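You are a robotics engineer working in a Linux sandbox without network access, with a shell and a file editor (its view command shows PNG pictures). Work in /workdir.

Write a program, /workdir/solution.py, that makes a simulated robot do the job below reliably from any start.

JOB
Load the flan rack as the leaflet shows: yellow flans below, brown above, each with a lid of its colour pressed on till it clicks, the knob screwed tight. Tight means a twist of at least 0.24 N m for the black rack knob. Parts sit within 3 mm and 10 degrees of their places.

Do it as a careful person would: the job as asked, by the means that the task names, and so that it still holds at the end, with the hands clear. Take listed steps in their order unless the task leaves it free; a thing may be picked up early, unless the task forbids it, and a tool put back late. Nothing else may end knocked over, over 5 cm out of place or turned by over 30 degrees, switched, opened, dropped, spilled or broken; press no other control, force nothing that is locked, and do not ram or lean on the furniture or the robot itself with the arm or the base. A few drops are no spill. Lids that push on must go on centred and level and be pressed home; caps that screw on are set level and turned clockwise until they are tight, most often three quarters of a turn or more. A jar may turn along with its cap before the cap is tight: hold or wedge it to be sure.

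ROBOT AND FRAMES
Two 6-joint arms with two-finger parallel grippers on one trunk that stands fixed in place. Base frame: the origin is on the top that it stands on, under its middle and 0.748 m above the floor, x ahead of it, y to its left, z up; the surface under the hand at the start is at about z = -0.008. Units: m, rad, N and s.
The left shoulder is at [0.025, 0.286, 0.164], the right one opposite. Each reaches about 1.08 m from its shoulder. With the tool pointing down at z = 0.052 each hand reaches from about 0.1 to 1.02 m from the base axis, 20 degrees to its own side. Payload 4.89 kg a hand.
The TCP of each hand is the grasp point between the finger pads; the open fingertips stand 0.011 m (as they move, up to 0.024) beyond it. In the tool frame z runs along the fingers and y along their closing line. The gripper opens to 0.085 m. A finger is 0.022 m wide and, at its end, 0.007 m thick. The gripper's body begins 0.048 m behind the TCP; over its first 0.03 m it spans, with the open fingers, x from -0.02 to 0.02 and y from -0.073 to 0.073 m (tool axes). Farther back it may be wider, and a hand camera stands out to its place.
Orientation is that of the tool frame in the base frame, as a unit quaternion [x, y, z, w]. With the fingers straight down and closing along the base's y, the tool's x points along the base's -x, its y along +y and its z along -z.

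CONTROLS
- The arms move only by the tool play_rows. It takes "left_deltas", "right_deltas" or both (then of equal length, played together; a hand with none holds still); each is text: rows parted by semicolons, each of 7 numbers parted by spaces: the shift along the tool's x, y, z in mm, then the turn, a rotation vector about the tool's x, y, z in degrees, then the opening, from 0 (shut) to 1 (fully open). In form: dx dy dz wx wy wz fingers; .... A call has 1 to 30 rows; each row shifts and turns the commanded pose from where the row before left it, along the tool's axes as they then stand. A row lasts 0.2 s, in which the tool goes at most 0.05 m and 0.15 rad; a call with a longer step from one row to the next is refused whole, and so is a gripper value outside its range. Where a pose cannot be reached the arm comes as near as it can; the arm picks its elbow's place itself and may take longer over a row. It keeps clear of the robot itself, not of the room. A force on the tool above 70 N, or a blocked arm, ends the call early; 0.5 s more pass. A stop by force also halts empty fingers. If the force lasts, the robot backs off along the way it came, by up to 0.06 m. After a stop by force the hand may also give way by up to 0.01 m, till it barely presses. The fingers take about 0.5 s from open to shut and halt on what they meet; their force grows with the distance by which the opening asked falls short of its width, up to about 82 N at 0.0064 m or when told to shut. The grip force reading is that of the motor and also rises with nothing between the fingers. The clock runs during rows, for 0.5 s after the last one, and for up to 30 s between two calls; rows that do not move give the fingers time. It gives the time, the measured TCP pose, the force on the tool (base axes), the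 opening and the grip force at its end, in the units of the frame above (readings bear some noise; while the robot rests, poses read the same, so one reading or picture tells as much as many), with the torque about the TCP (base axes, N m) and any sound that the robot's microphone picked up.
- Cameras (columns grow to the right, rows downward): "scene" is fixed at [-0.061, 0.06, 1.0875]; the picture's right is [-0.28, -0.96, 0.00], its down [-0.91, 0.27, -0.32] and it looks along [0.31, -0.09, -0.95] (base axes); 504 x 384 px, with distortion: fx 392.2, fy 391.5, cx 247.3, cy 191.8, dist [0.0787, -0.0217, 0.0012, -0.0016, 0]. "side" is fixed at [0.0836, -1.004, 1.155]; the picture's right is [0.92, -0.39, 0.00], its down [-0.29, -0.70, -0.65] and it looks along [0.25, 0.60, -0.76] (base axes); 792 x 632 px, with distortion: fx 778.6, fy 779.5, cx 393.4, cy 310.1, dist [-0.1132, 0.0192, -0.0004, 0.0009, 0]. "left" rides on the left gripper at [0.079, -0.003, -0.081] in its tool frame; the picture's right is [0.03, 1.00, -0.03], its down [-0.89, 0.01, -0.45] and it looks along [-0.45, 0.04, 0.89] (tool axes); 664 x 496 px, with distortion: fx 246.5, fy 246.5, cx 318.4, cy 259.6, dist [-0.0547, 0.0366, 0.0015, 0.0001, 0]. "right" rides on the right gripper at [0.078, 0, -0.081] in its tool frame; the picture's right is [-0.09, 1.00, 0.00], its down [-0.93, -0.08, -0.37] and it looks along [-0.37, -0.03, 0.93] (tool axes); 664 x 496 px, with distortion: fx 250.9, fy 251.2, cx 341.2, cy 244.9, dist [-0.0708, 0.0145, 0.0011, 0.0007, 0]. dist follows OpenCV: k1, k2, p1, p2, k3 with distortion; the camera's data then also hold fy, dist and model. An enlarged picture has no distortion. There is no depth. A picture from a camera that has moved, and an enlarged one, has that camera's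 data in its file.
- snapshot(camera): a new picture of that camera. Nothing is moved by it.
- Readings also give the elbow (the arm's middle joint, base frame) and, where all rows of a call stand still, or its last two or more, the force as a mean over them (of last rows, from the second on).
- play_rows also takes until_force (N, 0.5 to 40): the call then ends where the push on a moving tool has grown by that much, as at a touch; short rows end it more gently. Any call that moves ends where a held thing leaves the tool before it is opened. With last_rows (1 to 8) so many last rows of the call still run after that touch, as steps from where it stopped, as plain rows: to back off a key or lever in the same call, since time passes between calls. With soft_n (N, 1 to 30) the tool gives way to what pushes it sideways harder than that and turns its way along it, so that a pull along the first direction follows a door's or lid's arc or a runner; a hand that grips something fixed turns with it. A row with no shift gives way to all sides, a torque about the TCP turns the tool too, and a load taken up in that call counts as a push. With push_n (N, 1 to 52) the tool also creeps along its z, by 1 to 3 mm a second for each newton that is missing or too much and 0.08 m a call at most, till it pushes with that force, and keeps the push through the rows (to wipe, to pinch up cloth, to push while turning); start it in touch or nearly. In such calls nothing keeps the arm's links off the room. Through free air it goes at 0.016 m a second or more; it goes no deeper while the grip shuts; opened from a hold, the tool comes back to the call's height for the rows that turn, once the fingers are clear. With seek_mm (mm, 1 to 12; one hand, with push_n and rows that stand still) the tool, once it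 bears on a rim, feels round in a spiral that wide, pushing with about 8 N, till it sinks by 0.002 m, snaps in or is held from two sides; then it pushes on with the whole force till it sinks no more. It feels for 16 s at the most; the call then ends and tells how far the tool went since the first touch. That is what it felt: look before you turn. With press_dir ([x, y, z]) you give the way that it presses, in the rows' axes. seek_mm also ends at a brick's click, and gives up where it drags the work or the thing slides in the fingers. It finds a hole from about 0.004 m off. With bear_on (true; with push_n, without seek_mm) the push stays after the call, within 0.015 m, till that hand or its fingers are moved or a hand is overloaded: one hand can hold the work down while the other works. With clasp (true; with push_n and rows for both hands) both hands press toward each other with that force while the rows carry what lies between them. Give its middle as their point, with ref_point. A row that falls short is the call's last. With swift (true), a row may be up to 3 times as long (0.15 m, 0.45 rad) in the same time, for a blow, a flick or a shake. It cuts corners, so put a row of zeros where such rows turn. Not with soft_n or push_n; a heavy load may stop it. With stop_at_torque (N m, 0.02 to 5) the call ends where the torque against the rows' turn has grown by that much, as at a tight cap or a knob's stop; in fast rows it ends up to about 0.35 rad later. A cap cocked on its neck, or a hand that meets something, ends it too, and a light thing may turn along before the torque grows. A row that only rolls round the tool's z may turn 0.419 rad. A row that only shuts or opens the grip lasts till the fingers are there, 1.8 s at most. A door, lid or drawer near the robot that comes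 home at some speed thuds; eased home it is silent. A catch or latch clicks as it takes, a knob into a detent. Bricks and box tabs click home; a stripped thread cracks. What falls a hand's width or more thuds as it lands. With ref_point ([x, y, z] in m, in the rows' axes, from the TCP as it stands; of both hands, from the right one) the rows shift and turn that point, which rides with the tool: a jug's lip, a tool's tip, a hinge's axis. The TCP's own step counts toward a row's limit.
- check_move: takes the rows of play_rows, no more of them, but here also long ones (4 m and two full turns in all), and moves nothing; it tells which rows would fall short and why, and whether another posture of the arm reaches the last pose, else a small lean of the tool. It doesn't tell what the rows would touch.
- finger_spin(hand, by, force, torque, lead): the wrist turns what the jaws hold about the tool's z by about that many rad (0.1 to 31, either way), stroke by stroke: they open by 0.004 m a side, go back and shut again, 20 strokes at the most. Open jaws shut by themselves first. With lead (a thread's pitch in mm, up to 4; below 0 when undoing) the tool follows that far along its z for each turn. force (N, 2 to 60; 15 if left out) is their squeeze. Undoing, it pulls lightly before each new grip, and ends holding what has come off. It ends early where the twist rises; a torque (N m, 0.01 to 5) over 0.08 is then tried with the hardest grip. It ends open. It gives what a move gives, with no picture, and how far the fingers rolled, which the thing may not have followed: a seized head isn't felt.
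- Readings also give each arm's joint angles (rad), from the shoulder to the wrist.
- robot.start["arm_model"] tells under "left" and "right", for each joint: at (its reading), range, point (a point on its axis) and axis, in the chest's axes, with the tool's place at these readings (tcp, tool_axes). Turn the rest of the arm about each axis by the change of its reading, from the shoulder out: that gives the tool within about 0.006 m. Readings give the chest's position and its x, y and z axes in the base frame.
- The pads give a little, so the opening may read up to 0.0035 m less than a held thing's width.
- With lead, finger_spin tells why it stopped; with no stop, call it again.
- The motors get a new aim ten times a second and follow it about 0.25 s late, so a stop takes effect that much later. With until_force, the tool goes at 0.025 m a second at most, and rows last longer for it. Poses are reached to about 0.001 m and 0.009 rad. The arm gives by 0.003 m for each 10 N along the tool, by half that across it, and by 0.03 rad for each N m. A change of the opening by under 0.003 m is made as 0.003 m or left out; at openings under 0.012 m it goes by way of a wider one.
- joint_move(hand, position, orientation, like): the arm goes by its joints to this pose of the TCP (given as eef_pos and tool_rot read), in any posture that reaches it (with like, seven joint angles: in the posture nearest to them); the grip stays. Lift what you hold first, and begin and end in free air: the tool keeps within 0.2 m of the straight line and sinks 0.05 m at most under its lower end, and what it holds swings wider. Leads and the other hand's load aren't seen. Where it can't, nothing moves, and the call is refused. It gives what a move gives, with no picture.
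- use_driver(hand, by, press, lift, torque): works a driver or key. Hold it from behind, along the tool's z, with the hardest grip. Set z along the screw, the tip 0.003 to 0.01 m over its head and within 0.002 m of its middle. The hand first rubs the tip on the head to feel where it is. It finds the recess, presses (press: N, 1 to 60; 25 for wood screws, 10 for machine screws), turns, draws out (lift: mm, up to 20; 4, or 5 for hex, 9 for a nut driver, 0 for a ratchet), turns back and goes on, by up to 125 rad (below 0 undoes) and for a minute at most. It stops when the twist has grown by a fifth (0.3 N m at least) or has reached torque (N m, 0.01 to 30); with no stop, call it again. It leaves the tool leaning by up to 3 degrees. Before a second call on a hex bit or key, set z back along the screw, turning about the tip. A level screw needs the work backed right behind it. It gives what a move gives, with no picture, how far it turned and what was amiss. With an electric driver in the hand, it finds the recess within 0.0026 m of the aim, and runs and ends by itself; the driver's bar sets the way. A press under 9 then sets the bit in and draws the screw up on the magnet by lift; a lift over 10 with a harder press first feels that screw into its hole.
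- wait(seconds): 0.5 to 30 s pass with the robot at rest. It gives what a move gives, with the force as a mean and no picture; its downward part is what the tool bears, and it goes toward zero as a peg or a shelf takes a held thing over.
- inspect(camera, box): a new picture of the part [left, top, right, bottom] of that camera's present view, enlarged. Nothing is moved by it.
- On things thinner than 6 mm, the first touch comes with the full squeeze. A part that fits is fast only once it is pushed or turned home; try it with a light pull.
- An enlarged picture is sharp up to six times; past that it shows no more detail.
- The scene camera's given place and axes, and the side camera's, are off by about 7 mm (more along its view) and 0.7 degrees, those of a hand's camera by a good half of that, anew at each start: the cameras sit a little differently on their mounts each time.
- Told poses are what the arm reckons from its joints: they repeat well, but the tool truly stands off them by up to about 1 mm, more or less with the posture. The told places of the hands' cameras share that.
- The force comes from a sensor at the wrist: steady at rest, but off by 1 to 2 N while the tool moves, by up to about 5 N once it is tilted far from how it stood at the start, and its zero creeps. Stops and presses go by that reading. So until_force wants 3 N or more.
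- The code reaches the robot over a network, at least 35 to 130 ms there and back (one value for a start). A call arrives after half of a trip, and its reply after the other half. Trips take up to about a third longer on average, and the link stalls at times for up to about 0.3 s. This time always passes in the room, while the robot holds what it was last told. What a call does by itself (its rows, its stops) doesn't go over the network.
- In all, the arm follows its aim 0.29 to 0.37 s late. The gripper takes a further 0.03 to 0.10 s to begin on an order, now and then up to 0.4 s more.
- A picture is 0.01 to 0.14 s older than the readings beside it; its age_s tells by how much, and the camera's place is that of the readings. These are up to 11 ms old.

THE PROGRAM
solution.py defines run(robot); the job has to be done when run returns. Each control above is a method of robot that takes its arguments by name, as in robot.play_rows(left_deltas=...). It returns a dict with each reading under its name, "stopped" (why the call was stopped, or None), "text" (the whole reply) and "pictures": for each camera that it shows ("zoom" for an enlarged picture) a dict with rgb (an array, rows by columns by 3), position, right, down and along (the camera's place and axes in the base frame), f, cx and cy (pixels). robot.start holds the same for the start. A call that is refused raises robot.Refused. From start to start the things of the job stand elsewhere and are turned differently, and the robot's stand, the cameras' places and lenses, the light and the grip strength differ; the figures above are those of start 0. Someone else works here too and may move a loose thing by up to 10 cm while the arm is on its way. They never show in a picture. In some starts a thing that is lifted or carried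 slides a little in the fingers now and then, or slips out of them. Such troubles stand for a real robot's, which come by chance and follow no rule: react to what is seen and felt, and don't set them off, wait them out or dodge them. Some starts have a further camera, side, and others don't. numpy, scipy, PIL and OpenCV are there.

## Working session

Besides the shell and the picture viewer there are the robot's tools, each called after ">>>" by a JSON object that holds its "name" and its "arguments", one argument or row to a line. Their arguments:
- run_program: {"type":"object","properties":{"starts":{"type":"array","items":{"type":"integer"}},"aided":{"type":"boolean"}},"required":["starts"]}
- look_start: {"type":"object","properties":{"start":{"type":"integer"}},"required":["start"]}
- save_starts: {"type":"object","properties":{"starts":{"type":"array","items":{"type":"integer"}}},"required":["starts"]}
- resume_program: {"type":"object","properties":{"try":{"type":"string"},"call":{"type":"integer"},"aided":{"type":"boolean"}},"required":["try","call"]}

Start 0 reads:
t: 0.0
left_eef_pos: [0.5387, 0.1576, 0.2656]
left_tool_rot: [0.0, 1.0, -0.001, 0.0]
left_contact_force: [0.0, 0.0, 0.0]
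left_wrist_torque: [0.0, 0.0, 0.0]
left_gripper_width: 0.0851
left_grasp_force: 0.1
left_joint angles: [0.253, 0.106, 0.0, 1.669, 1.775, 1.569, 0.253]
left_elbow: [0.102, 0.4019, 0.5868]
right_eef_pos: [0.4978, -0.2577, 0.2913]
right_tool_rot: [0.0, 1.0, 0.0, -0.001]
right_contact_force: [0.0, 0.0, 0.0]
right_wrist_torque: [0.0, 0.0, 0.0]
right_gripper_width: 0.0851
right_grasp_force: 0.1
right_joint angles: [0.063, -0.096, 0.0, 1.805, 1.707, 1.571, 0.063]
right_elbow: [0.0189, -0.416, 0.5871]
chest position: [0.0002, -0.0001, 0.164]
chest axes: [[1.0, 0.0, 0.0], [0.0, 1.0, 0.0], [0.0, 0.0, 1.0]]
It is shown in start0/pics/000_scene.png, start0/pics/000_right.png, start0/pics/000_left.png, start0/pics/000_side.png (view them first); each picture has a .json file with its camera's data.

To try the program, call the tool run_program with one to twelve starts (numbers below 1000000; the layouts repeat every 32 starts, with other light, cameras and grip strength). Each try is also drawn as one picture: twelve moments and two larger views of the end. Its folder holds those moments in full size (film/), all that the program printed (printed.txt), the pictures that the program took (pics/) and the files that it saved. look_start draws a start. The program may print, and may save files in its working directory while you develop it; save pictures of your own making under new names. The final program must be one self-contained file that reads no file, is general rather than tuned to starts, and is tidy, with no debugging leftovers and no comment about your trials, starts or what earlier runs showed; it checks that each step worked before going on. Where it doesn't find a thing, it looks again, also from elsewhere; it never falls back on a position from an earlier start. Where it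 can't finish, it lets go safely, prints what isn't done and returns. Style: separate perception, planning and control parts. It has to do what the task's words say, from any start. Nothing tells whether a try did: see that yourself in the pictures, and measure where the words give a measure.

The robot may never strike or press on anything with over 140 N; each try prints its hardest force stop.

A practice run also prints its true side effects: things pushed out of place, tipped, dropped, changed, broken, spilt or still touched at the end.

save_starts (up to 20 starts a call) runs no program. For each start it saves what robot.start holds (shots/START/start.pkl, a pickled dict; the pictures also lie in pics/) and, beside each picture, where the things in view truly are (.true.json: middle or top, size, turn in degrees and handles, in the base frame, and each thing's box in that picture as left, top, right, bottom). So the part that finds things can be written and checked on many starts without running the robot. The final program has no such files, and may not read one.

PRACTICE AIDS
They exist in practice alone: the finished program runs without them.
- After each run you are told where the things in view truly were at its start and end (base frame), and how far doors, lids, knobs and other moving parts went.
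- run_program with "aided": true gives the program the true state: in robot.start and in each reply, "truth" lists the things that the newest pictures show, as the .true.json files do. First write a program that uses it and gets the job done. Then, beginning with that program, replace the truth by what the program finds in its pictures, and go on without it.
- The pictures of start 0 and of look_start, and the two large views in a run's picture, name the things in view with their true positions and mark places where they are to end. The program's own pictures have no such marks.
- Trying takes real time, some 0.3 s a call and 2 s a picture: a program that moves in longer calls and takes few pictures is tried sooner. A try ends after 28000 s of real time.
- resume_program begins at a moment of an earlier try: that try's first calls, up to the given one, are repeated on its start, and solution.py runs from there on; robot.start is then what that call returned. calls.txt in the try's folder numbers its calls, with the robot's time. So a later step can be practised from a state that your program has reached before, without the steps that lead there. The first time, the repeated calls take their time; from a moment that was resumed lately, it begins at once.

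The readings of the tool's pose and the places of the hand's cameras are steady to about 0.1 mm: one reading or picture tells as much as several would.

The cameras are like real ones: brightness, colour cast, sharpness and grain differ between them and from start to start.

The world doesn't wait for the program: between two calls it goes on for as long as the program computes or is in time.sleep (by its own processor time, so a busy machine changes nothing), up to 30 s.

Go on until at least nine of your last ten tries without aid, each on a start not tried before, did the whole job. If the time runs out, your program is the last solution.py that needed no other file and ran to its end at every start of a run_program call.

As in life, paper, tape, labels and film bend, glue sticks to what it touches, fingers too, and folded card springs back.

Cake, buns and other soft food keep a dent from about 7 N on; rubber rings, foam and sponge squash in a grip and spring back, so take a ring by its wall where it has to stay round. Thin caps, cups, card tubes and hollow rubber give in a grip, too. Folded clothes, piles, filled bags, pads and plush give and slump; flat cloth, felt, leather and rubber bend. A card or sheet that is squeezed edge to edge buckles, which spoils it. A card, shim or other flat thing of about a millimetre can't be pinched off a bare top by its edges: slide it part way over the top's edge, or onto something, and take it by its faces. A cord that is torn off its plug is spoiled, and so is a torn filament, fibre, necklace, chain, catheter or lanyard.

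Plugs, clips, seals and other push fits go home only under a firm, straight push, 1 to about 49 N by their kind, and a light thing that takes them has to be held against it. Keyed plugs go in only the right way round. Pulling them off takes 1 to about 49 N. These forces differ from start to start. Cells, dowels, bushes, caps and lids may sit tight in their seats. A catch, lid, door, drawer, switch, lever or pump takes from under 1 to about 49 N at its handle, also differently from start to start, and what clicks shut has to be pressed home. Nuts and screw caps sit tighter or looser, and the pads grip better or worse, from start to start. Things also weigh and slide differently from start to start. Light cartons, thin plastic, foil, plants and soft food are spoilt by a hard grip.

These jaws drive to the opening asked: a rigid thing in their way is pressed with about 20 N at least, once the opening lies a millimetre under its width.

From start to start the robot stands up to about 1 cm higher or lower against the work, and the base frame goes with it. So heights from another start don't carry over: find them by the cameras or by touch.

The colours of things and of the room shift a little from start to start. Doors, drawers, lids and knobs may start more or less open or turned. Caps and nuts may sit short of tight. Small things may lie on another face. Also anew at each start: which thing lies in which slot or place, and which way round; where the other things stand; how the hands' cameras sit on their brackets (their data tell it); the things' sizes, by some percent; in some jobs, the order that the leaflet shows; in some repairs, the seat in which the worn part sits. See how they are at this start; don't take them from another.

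```bash
cd /workdir; ls -laR . | head -50; for f in start0/pics/*.json; do echo $f; cat $f; echo; done; nproc; python3 -c "import cv2,scipy,numpy;print(cv2.__version__,scipy.__version__,numpy.__version__)"; pip list 2>/dev/null
```

```text
.:
total 16
drwxr-xr-x  4 agent agent 4096 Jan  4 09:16 .
drwxr-xr-x 22 root  root  4096 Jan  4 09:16 ..
drwxr-xr-x  2 agent agent 4096 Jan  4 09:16 pics
drwxr-xr-x  3 agent agent 4096 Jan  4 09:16 start0

./pics:
total 8
drwxr-xr-x 2 agent agent 4096 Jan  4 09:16 .
drwxr-xr-x 4 agent agent 4096 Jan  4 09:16 ..

./start0:
total 12
drwxr-xr-x 3 agent agent 4096 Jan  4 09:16 .
drwxr-xr-x 4 agent agent 4096 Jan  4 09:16 ..
drwxr-xr-x 2 agent agent 4096 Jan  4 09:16 pics

./start0/pics:
total 1880
drwxr-xr-x 2 agent agent   4096 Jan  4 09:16 .
drwxr-xr-x 3 agent agent   4096 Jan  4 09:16 ..
-rw-r--r-- 1 agent agent    274 Jan  1  1970 000_left.json
-rw-r--r-- 1 agent agent 451473 Jan  1  1970 000_left.png
-rw-r--r-- 1 agent agent    278 Jan  1  1970 000_right.json
-rw-r--r-- 1 agent agent 436338 Jan  1  1970 000_right.png
-rw-r--r-- 1 agent agent    275 Jan  1  1970 000_scene.json
-rw-r--r-- 1 agent agent 301574 Jan  1  1970 000_scene.png
-rw-r--r-- 1 agent agent    276 Jan  1  1970 000_side.json
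-rw-r--r-- 1 agent agent 703148 Jan  1  1970 000_side.png
start0/pics/000_left.json
{"position": [0.4597, 0.1556, 0.3464], "right": [-0.0272, 0.9992, 0.0287], "down": [0.891, 0.0113, 0.4539], "along": [0.4532, 0.0379, -0.8906], "f": 246.5, "cx": 318.4, "cy": 259.6, "fy": 246.5, "dist": [-0.0547, 0.0366, 0.0015, 0.0001, 0], "model": "radial", "age_s": 0.09}
start0/pics/000_right.json
{"position": [0.4188, -0.2579, 0.3706], "right": [0.0875, 0.9962, -0.0019], "down": [0.9275, -0.0807, 0.3651], "along": [0.3635, -0.0337, -0.931], "f": 250.9, "cx": 341.2, "cy": 244.9, "fy": 251.2, "dist": [-0.0708, 0.0145, 0.0011, 0.0007, 0], "model": "radial", "age_s": 0.101}
start0/pics/000_scene.json
{"position": [-0.061, 0.06, 1.0875], "right": [-0.281, -0.9597, 0.0], "down": [-0.9095, 0.2663, -0.3193], "along": [0.3064, -0.0897, -0.9477], "f": 392.2, "cx": 247.3, "cy": 191.8, "fy": 391.5, "dist": [0.0787, -0.0217, 0.0012, -0.0016, 0], "model": "radial", "age_s": 0.102}
start0/pics/000_side.json
{"position": [0.0836, -1.004, 1.155], "right": [0.9227, -0.3856, 0.0], "down": [-0.2916, -0.6979, -0.6542], "along": [0.2522, 0.6036, -0.7563], "f": 778.6, "cx": 393.4, "cy": 310.1, "fy": 779.5, "dist": [-0.1132, 0.0192, -0.0004, 0.0009, 0], "model": "radial", "age_s": 0.076}
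2
4.12.0 1.16.1 2.3.5
```

View /workdir/start0/pics/000_scene.png

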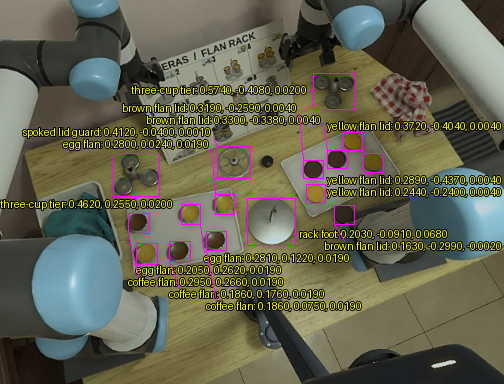

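View /workdir/start0/pics/000_right.png

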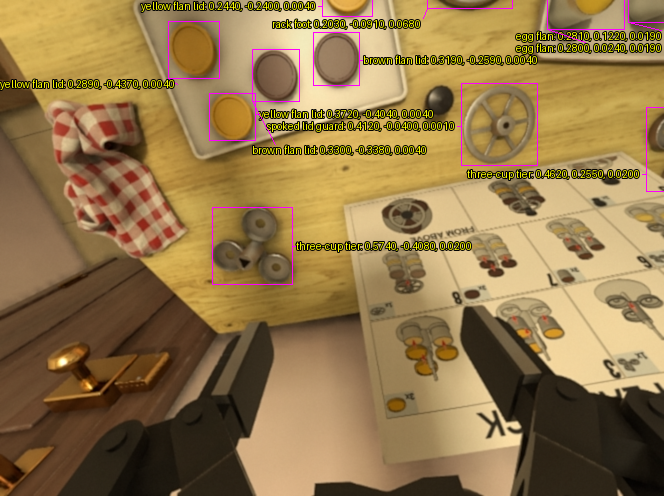

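View /workdir/start0/pics/000_left.png

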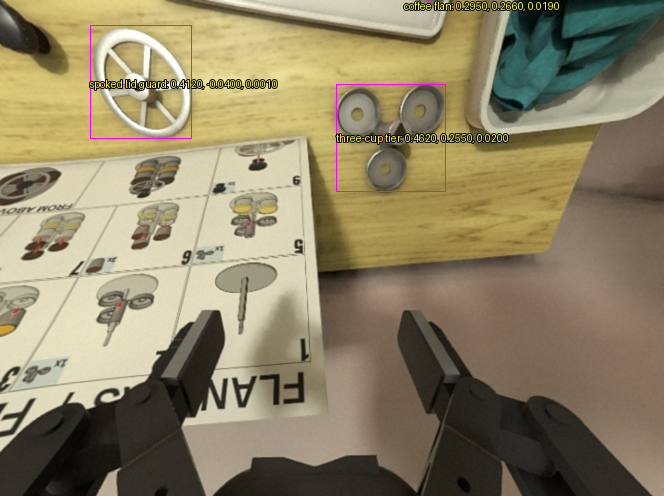

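View /workdir/start0/pics/000_side.png

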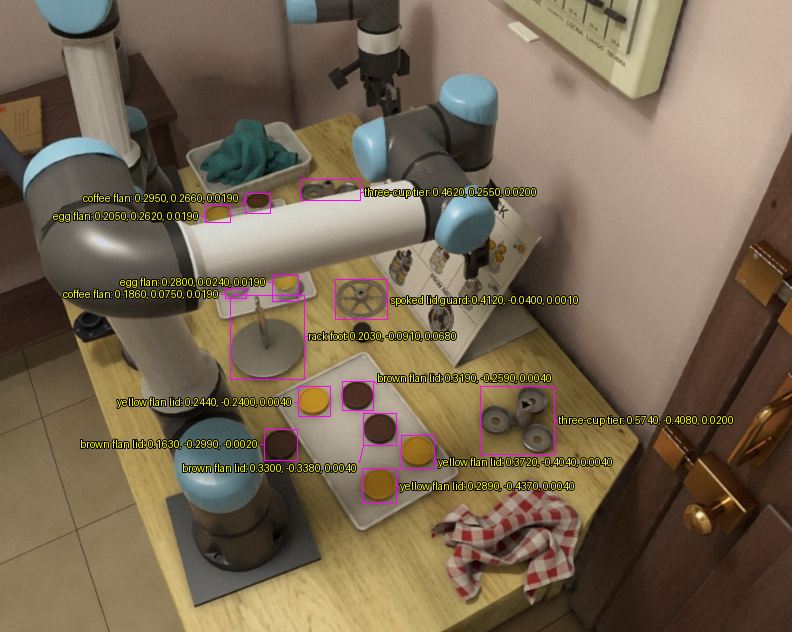

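>>> {"name": "save_starts", "arguments": {
  "starts": [0,1,2,3,4,5,6,7,8,9,10,11,12,13,14,15]
}}

```text
shots/0: start.pkl, pics/000_scene.true.json, pics/000_right.true.json, pics/000_left.true.json, pics/000_side.true.json
shots/1: start.pkl, pics/000_scene.true.json, pics/000_right.true.json, pics/000_left.true.json, pics/000_side.true.json
shots/2: start.pkl, pics/000_scene.true.json, pics/000_right.true.json, pics/000_left.true.json, pics/000_side.true.json
shots/3: start.pkl, pics/000_scene.true.json, pics/000_right.true.json, pics/000_left.true.json, pics/000_side.true.json
shots/4: start.pkl, pics/000_scene.true.json, pics/000_right.true.json, pics/000_left.true.json, pics/000_side.true.json
shots/5: start.pkl, pics/000_scene.true.json, pics/000_right.true.json, pics/000_left.true.json, pics/000_side.true.json
shots/6: start.pkl, pics/000_scene.true.json, pics/000_right.true.json, pics/000_left.true.json, pics/000_side.true.json
shots/7: start.pkl, pics/000_scene.true.json, pics/000_right.true.json, pics/000_left.true.json, pics/000_side.true.json
shots/8: start.pkl, pics/000_scene.true.json, pics/000_right.true.json, pics/000_left.true.json, pics/000_side.true.json
shots/9: start.pkl, pics/000_scene.true.json, pics/000_right.true.json, pics/000_left.true.json, pics/000_side.true.json
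shots/10: start.pkl, pics/000_scene.true.json, pics/000_right.true.json, pics/000_left.true.json, pics/000_side.true.json
shots/11: start.pkl, pics/000_scene.true.json, pics/000_right.true.json, pics/000_left.true.json, pics/000_side.true.json
shots/12: start.pkl, pics/000_scene.true.json, pics/000_right.true.json, pics/000_left.true.json, pics/000_side.true.json
shots/13: start.pkl, pics/000_scene.true.json, pics/000_right.true.json, pics/000_left.true.json, pics/000_side.true.json
shots/14: start.pkl, pics/000_scene.true.json, pics/000_right.true.json, pics/000_left.true.json, pics/000_side.true.json
shots/15: start.pkl, pics/000_scene.true.json, pics/000_right.true.json, pics/000_left.true.json, pics/000_side.true.json
```

>>> {"name": "save_starts", "arguments": {
  "starts": [16,17,18,19,20,21,22,23,24,25,26,27,28,29,30,31]
}}

```text
shots/16: start.pkl, pics/000_scene.true.json, pics/000_right.true.json, pics/000_left.true.json, pics/000_side.true.json
shots/17: start.pkl, pics/000_scene.true.json, pics/000_right.true.json, pics/000_left.true.json, pics/000_side.true.json
shots/18: start.pkl, pics/000_scene.true.json, pics/000_right.true.json, pics/000_left.true.json, pics/000_side.true.json
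shots/19: start.pkl, pics/000_scene.true.json, pics/000_right.true.json, pics/000_left.true.json, pics/000_side.true.json
shots/20: start.pkl, pics/000_scene.true.json, pics/000_right.true.json, pics/000_left.true.json, pics/000_side.true.json
shots/21: start.pkl, pics/000_scene.true.json, pics/000_right.true.json, pics/000_left.true.json, pics/000_side.true.json
shots/22: start.pkl, pics/000_scene.true.json, pics/000_right.true.json, pics/000_left.true.json, pics/000_side.true.json
shots/23: start.pkl, pics/000_scene.true.json, pics/000_right.true.json, pics/000_left.true.json, pics/000_side.true.json
shots/24: start.pkl, pics/000_scene.true.json, pics/000_right.true.json, pics/000_left.true.json, pics/000_side.true.json
shots/25: start.pkl, pics/000_scene.true.json, pics/000_right.true.json, pics/000_left.true.json, pics/000_side.true.json
shots/26: start.pkl, pics/000_scene.true.json, pics/000_right.true.json, pics/000_left.true.json, pics/000_side.true.json
shots/27: start.pkl, pics/000_scene.true.json, pics/000_right.true.json, pics/000_left.true.json, pics/000_side.true.json
shots/28: start.pkl, pics/000_scene.true.json, pics/000_right.true.json, pics/000_left.true.json, pics/000_side.true.json
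shots/29: start.pkl, pics/000_scene.true.json, pics/000_right.true.json, pics/000_left.true.json, pics/000_side.true.json
shots/30: start.pkl, pics/000_scene.true.json, pics/000_right.true.json, pics/000_left.true.json, pics/000_side.true.json
shots/31: start.pkl, pics/000_scene.true.json, pics/000_right.true.json, pics/000_left.true.json, pics/000_side.true.json
```

```bash
cd /workdir; ls shots/0 shots/0/pics; cat shots/0/pics/000_scene.true.json; python3 -c "
import pickle
d=pickle.load(open('shots/0/start.pkl','rb'))
for k,v in d.items():
    if k=='pictures':
        for c,p in v.items(): print(c,{a:(b if a!='rgb' else b.shape) for a,b in p.items()})
    else: print(k,':',v)
"
```

```text
shots/0:
pics
start.pkl

shots/0/pics:
000_left.json
000_left.png
000_left.true.json
000_right.json
000_right.png
000_right.true.json
000_scene.json
000_scene.png
000_scene.true.json
000_side.json
000_side.png
000_side.true.json
{"time_s": 0.0, "things": [{"name": "rack foot", "centre": [0.203, -0.091, 0.068], "size": [0.138, 0.138, 0.152], "yaw": 105.0, "tilt": 0, "foot_top_z": [-0.008, 0.144], "box": [247, 198, 295, 245]}, {"name": "three-cup tier", "centre": [0.462, 0.255, 0.02], "size": [0.131, 0.119, 0.055], "yaw": -86.0, "tilt": 0, "foot_top_z": [-0.008, 0.047], "box": [113, 153, 159, 196]}, {"name": "three-cup tier", "centre": [0.574, -0.408, 0.02], "size": [0.131, 0.119, 0.055], "yaw": -52.0, "tilt": 0, "foot_top_z": [-0.008, 0.047], "box": [313, 73, 355, 109]}, {"name": "egg flan", "centre": [0.205, 0.262, 0.019], "size": [0.051, 0.051, 0.042], "yaw": 29.0, "tilt": 0, "foot_top_z": [-0.002, 0.041], "box": [136, 243, 157, 264]}, {"name": "egg flan", "centre": [0.281, 0.122, 0.019], "size": [0.051, 0.051, 0.042], "yaw": -82.0, "tilt": 0, "foot_top_z": [-0.002, 0.041], "box":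 [181, 204, 200, 224]}, {"name": "egg flan", "centre": [0.28, 0.024, 0.019], "size": [0.051, 0.051, 0.042], "yaw": 142.0, "tilt": 0, "foot_top_z": [-0.002, 0.041], "box": [215, 194, 234, 214]}, {"name": "coffee flan", "centre": [0.295, 0.266, 0.019], "size": [0.051, 0.051, 0.042], "yaw": 0.0, "tilt": 0, "foot_top_z": [-0.002, 0.041], "box": [128, 213, 149, 233]}, {"name": "coffee flan", "centre": [0.186, 0.176, 0.019], "size": [0.051, 0.051, 0.042], "yaw": -45.0, "tilt": 0, "foot_top_z": [-0.002, 0.041], "box": [169, 241, 190, 261]}, {"name": "coffee flan", "centre": [0.186, 0.075, 0.019], "size": [0.051, 0.051, 0.042], "yaw": 97.0, "tilt": 0, "foot_top_z": [-0.002, 0.041], "box": [206, 231, 226, 250]}, {"name": "spoked lid guard", "centre": [0.412, -0.04, 0.001], "size": [0.102, 0.102, 0.018], "yaw": -81.0, "tilt": 0, "foot_top_z": [-0.008, 0.01], "box": [217, 146, 250, 178]}, {"name": "yellow flan lid", "centre": [0.289, -0.437, 0.004], "size": [0.057, 0.057, 0.012], "yaw": -125.0, "tilt": 0, "foot_top_z": [-0.002, 0.01], "box": [363, 153, 383, 172]}, {"name": "yellow flan lid", "centre": [0.372, -0.404, 0.004], "size": [0.057, 0.057, 0.012], "yaw": 75.0, "tilt": 0, "foot_top_z": [-0.002, 0.01], "box": [343, 132, 362, 150]}, {"name": "yellow flan lid", "centre": [0.244, -0.24, 0.004], "size": [0.057, 0.057, 0.012], "yaw": -85.0, "tilt": 0, "foot_top_z": [-0.002, 0.01], "box": [306, 184, 325, 203]}, {"name": "brown flan lid", "centre": [0.33, -0.338, 0.004], "size": [0.057, 0.057, 0.012], "yaw": -141.0, "tilt": 0, "foot_top_z": [-0.002, 0.01], "box": [327, 150, 347, 168]}, {"name": "brown flan lid", "centre": [0.163, -0.299, -0.002], "size": [0.057, 0.057, 0.012], "yaw": -7.0, "tilt": 0, "foot_top_z": [-0.008, 0.004], "box": [334, 205, 354, 224]}, {"name": "brown flan lid",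 "centre": [0.319, -0.259, 0.004], "size": [0.057, 0.057, 0.012], "yaw": 110.0, "tilt": 0, "foot_top_z": [-0.002, 0.01], "box": [303, 160, 323, 178]}]}stopped : None
text : t: 0.0
left_eef_pos: [0.5387, 0.1576, 0.2656]
left_tool_rot: [0.0, 1.0, -0.001, 0.0]
left_contact_force: [0.0, 0.0, 0.0]
left_wrist_torque: [0.0, 0.0, 0.0]
left_gripper_width: 0.0851
left_grasp_force: 0.1
left_joint angles: [0.253, 0.106, 0.0, 1.669, 1.775, 1.569, 0.253]
left_elbow: [0.102, 0.4019, 0.5868]
right_eef_pos: [0.4978, -0.2577, 0.2913]
right_tool_rot: [0.0, 1.0, 0.0, -0.001]
right_contact_force: [0.0, 0.0, 0.0]
right_wrist_torque: [0.0, 0.0, 0.0]
right_gripper_width: 0.0851
right_grasp_force: 0.1
right_joint angles: [0.063, -0.096, 0.0, 1.805, 1.707, 1.571, 0.063]
right_elbow: [0.0189, -0.416, 0.5871]
chest position: [0.0002, -0.0001, 0.164]
chest axes: [[1.0, 0.0, 0.0], [0.0, 1.0, 0.0], [0.0, 0.0, 1.0]]
t : 0.0
left_eef_pos : [0.5387, 0.1576, 0.2656]
left_tool_rot : [0.0, 1.0, -0.001, 0.0]
left_contact_force : [0.0, 0.0, 0.0]
left_wrist_torque : [0.0, 0.0, 0.0]
left_gripper_width : 0.0851
left_grasp_force : 0.1
left_joint angles : [0.253, 0.106, 0.0, 1.669, 1.775, 1.569, 0.253]
left_elbow : [0.102, 0.4019, 0.5868]
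right_eef_pos : [0.4978, -0.2577, 0.2913]
right_tool_rot : [0.0, 1.0, 0.0, -0.001]
right_contact_force : [0.0, 0.0, 0.0]
right_wrist_torque : [0.0, 0.0, 0.0]
right_gripper_width : 0.0851
right_grasp_force : 0.1
right_joint angles : [0.063, -0.096, 0.0, 1.805, 1.707, 1.571, 0.063]
right_elbow : [0.0189, -0.416, 0.5871]
chest position : [0.0002, -0.0001, 0.164]
chest axes : [[1.0, 0.0, 0.0], [0.0, 1.0, 0.0], [0.0, 0.0, 1.0]]
scene {'position': array([-0.061 ,  0.06  ,  1.0875]), 'right': array([-0.281 , -0.9597,  0.    ]), 'down': array([-0.9095,  0.2663, -0.3193]), 'along': array([ 0.3064, -0.0897, -0.9477]), 'f': 392.2, 'cx': 247.3, 'cy': 191.8, 'fy': 391.5, 'dist': array([ 0.0787, -0.0217,  0.0012, -0.0016,  0.    ]), 'model': 'radial', 'age_s': 0.102, 'rgb': (384, 504, 3)}
right {'position': array([ 0.4188, -0.2579,  0.3706]), 'right': array([ 0.0875,  0.9962, -0.0019]), 'down': array([ 0.9275, -0.0807,  0.3651]), 'along': array([ 0.3635, -0.0337, -0.931 ]), 'f': 250.9, 'cx': 341.2, 'cy': 244.9, 'fy': 251.2, 'dist': array([-0.0708,  0.0145,  0.0011,  0.0007,  0.    ]), 'model': 'radial', 'age_s': 0.101, 'rgb': (496, 664, 3)}
left {'position': array([0.4597, 0.1556, 0.3464]), 'right': array([-0.0272,  0.9992,  0.0287]), 'down': array([0.891 , 0.0113, 0.4539]), 'along': array([ 0.4532,  0.0379, -0.8906]), 'f': 246.5, 'cx': 318.4, 'cy': 259.6, 'fy': 246.5, 'dist': array([-0.0547,  0.0366,  0.0015,  0.0001,  0.    ]), 'model': 'radial', 'age_s': 0.09, 'rgb': (496, 664, 3)}
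side {'position': array([ 0.0836, -1.004 ,  1.155 ]), 'right': array([ 0.9227, -0.3856,  0.    ]), 'down': array([-0.2916, -0.6979, -0.6542]), 'along': array([ 0.2522,  0.6036, -0.7563]), 'f': 778.6, 'cx': 393.4, 'cy': 310.1, 'fy': 779.5, 'dist': array([-0.1132,  0.0192, -0.0004,  0.0009,  0.    ]), 'model': 'radial', 'age_s': 0.076, 'rgb': (632, 792, 3)}
arm_model : {'left': {'at': [0.25307, 0.10594, 0.0, 1.66784, 1.77483, 1.56975, 0.2536], 'range': [[-2.96706, 2.96706], [-1.65806, 1.95477], [0.0, 0.0], [0.03491, 2.86234], [-1.15192, 4.76475], [-2.96706, 2.96706], [-3.05433, 3.05433]], 'point': [[0.06, 0.42, 0.0], [0.0254, 0.2864, 0.0], [0.0254, 0.2864, 0.0], [0.1017, 0.402, 0.4227], [0.4735, 0.3058, 0.3436], [0.4417, 0.1829, 0.3436], [0.5386, 0.1577, 0.2438]], 'axis': [[0.0, 0.0, -1.0], [0.2504, 0.9681, 0.0], [0.0, 0.0, 0.0], [0.2504, 0.9681, 0.0], [-0.2504, -0.9681, 0.0], [0.9681, -0.2504, 0.0011], [-0.0008, 0.0012, 1.0]], 'slides': [False, False, False, False, False, False, False], 'tcp': [0.5387, 0.1576, 0.1017], 'tool_axes': [[-1.0, -0.0006, -0.0008], [-0.0005, 1.0, -0.0012], [0.0008, -0.0012, -1.0]]}, 'right': {'at': [0.0637, -0.09634, 0.0, 1.8045, 1.70693, 1.57115, 0.06353], 'range': [[-2.96706, 2.96706], [-1.65806, 1.95477], [0.0, 0.0], [0.03491, 2.86234], [-1.15192, 4.76475], [-2.96706, 2.96706], [-3.05433, 3.05433]], 'point': [[0.06, -0.42, 0.0], [0.0512, -0.2823, 0.0], [0.0512, -0.2823, 0.0], [0.0188, -0.4156, 0.4231], [0.4063, -0.3909, 0.3694], [0.3982, -0.2642, 0.3694], [0.4979, -0.2579, 0.2693]], 'axis': [[0.0, 0.0, 1.0], [-0.0636, 0.998, 0.0], [0.0, 0.0, 0.0], [-0.0636, 0.998, 0.0], [0.0636, -0.998, 0.0], [-0.998, -0.0636, 0.0012], [-0.0011, -0.0004, -1.0]], 'slides': [False, False, False, False, False, False, False], 'tcp': [0.4977, -0.2579, 0.1272], 'tool_axes':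 [[-1.0, 0.0, 0.0011], [0.0, 1.0, -0.0004], [-0.0011, -0.0004, -1.0]]}}
```

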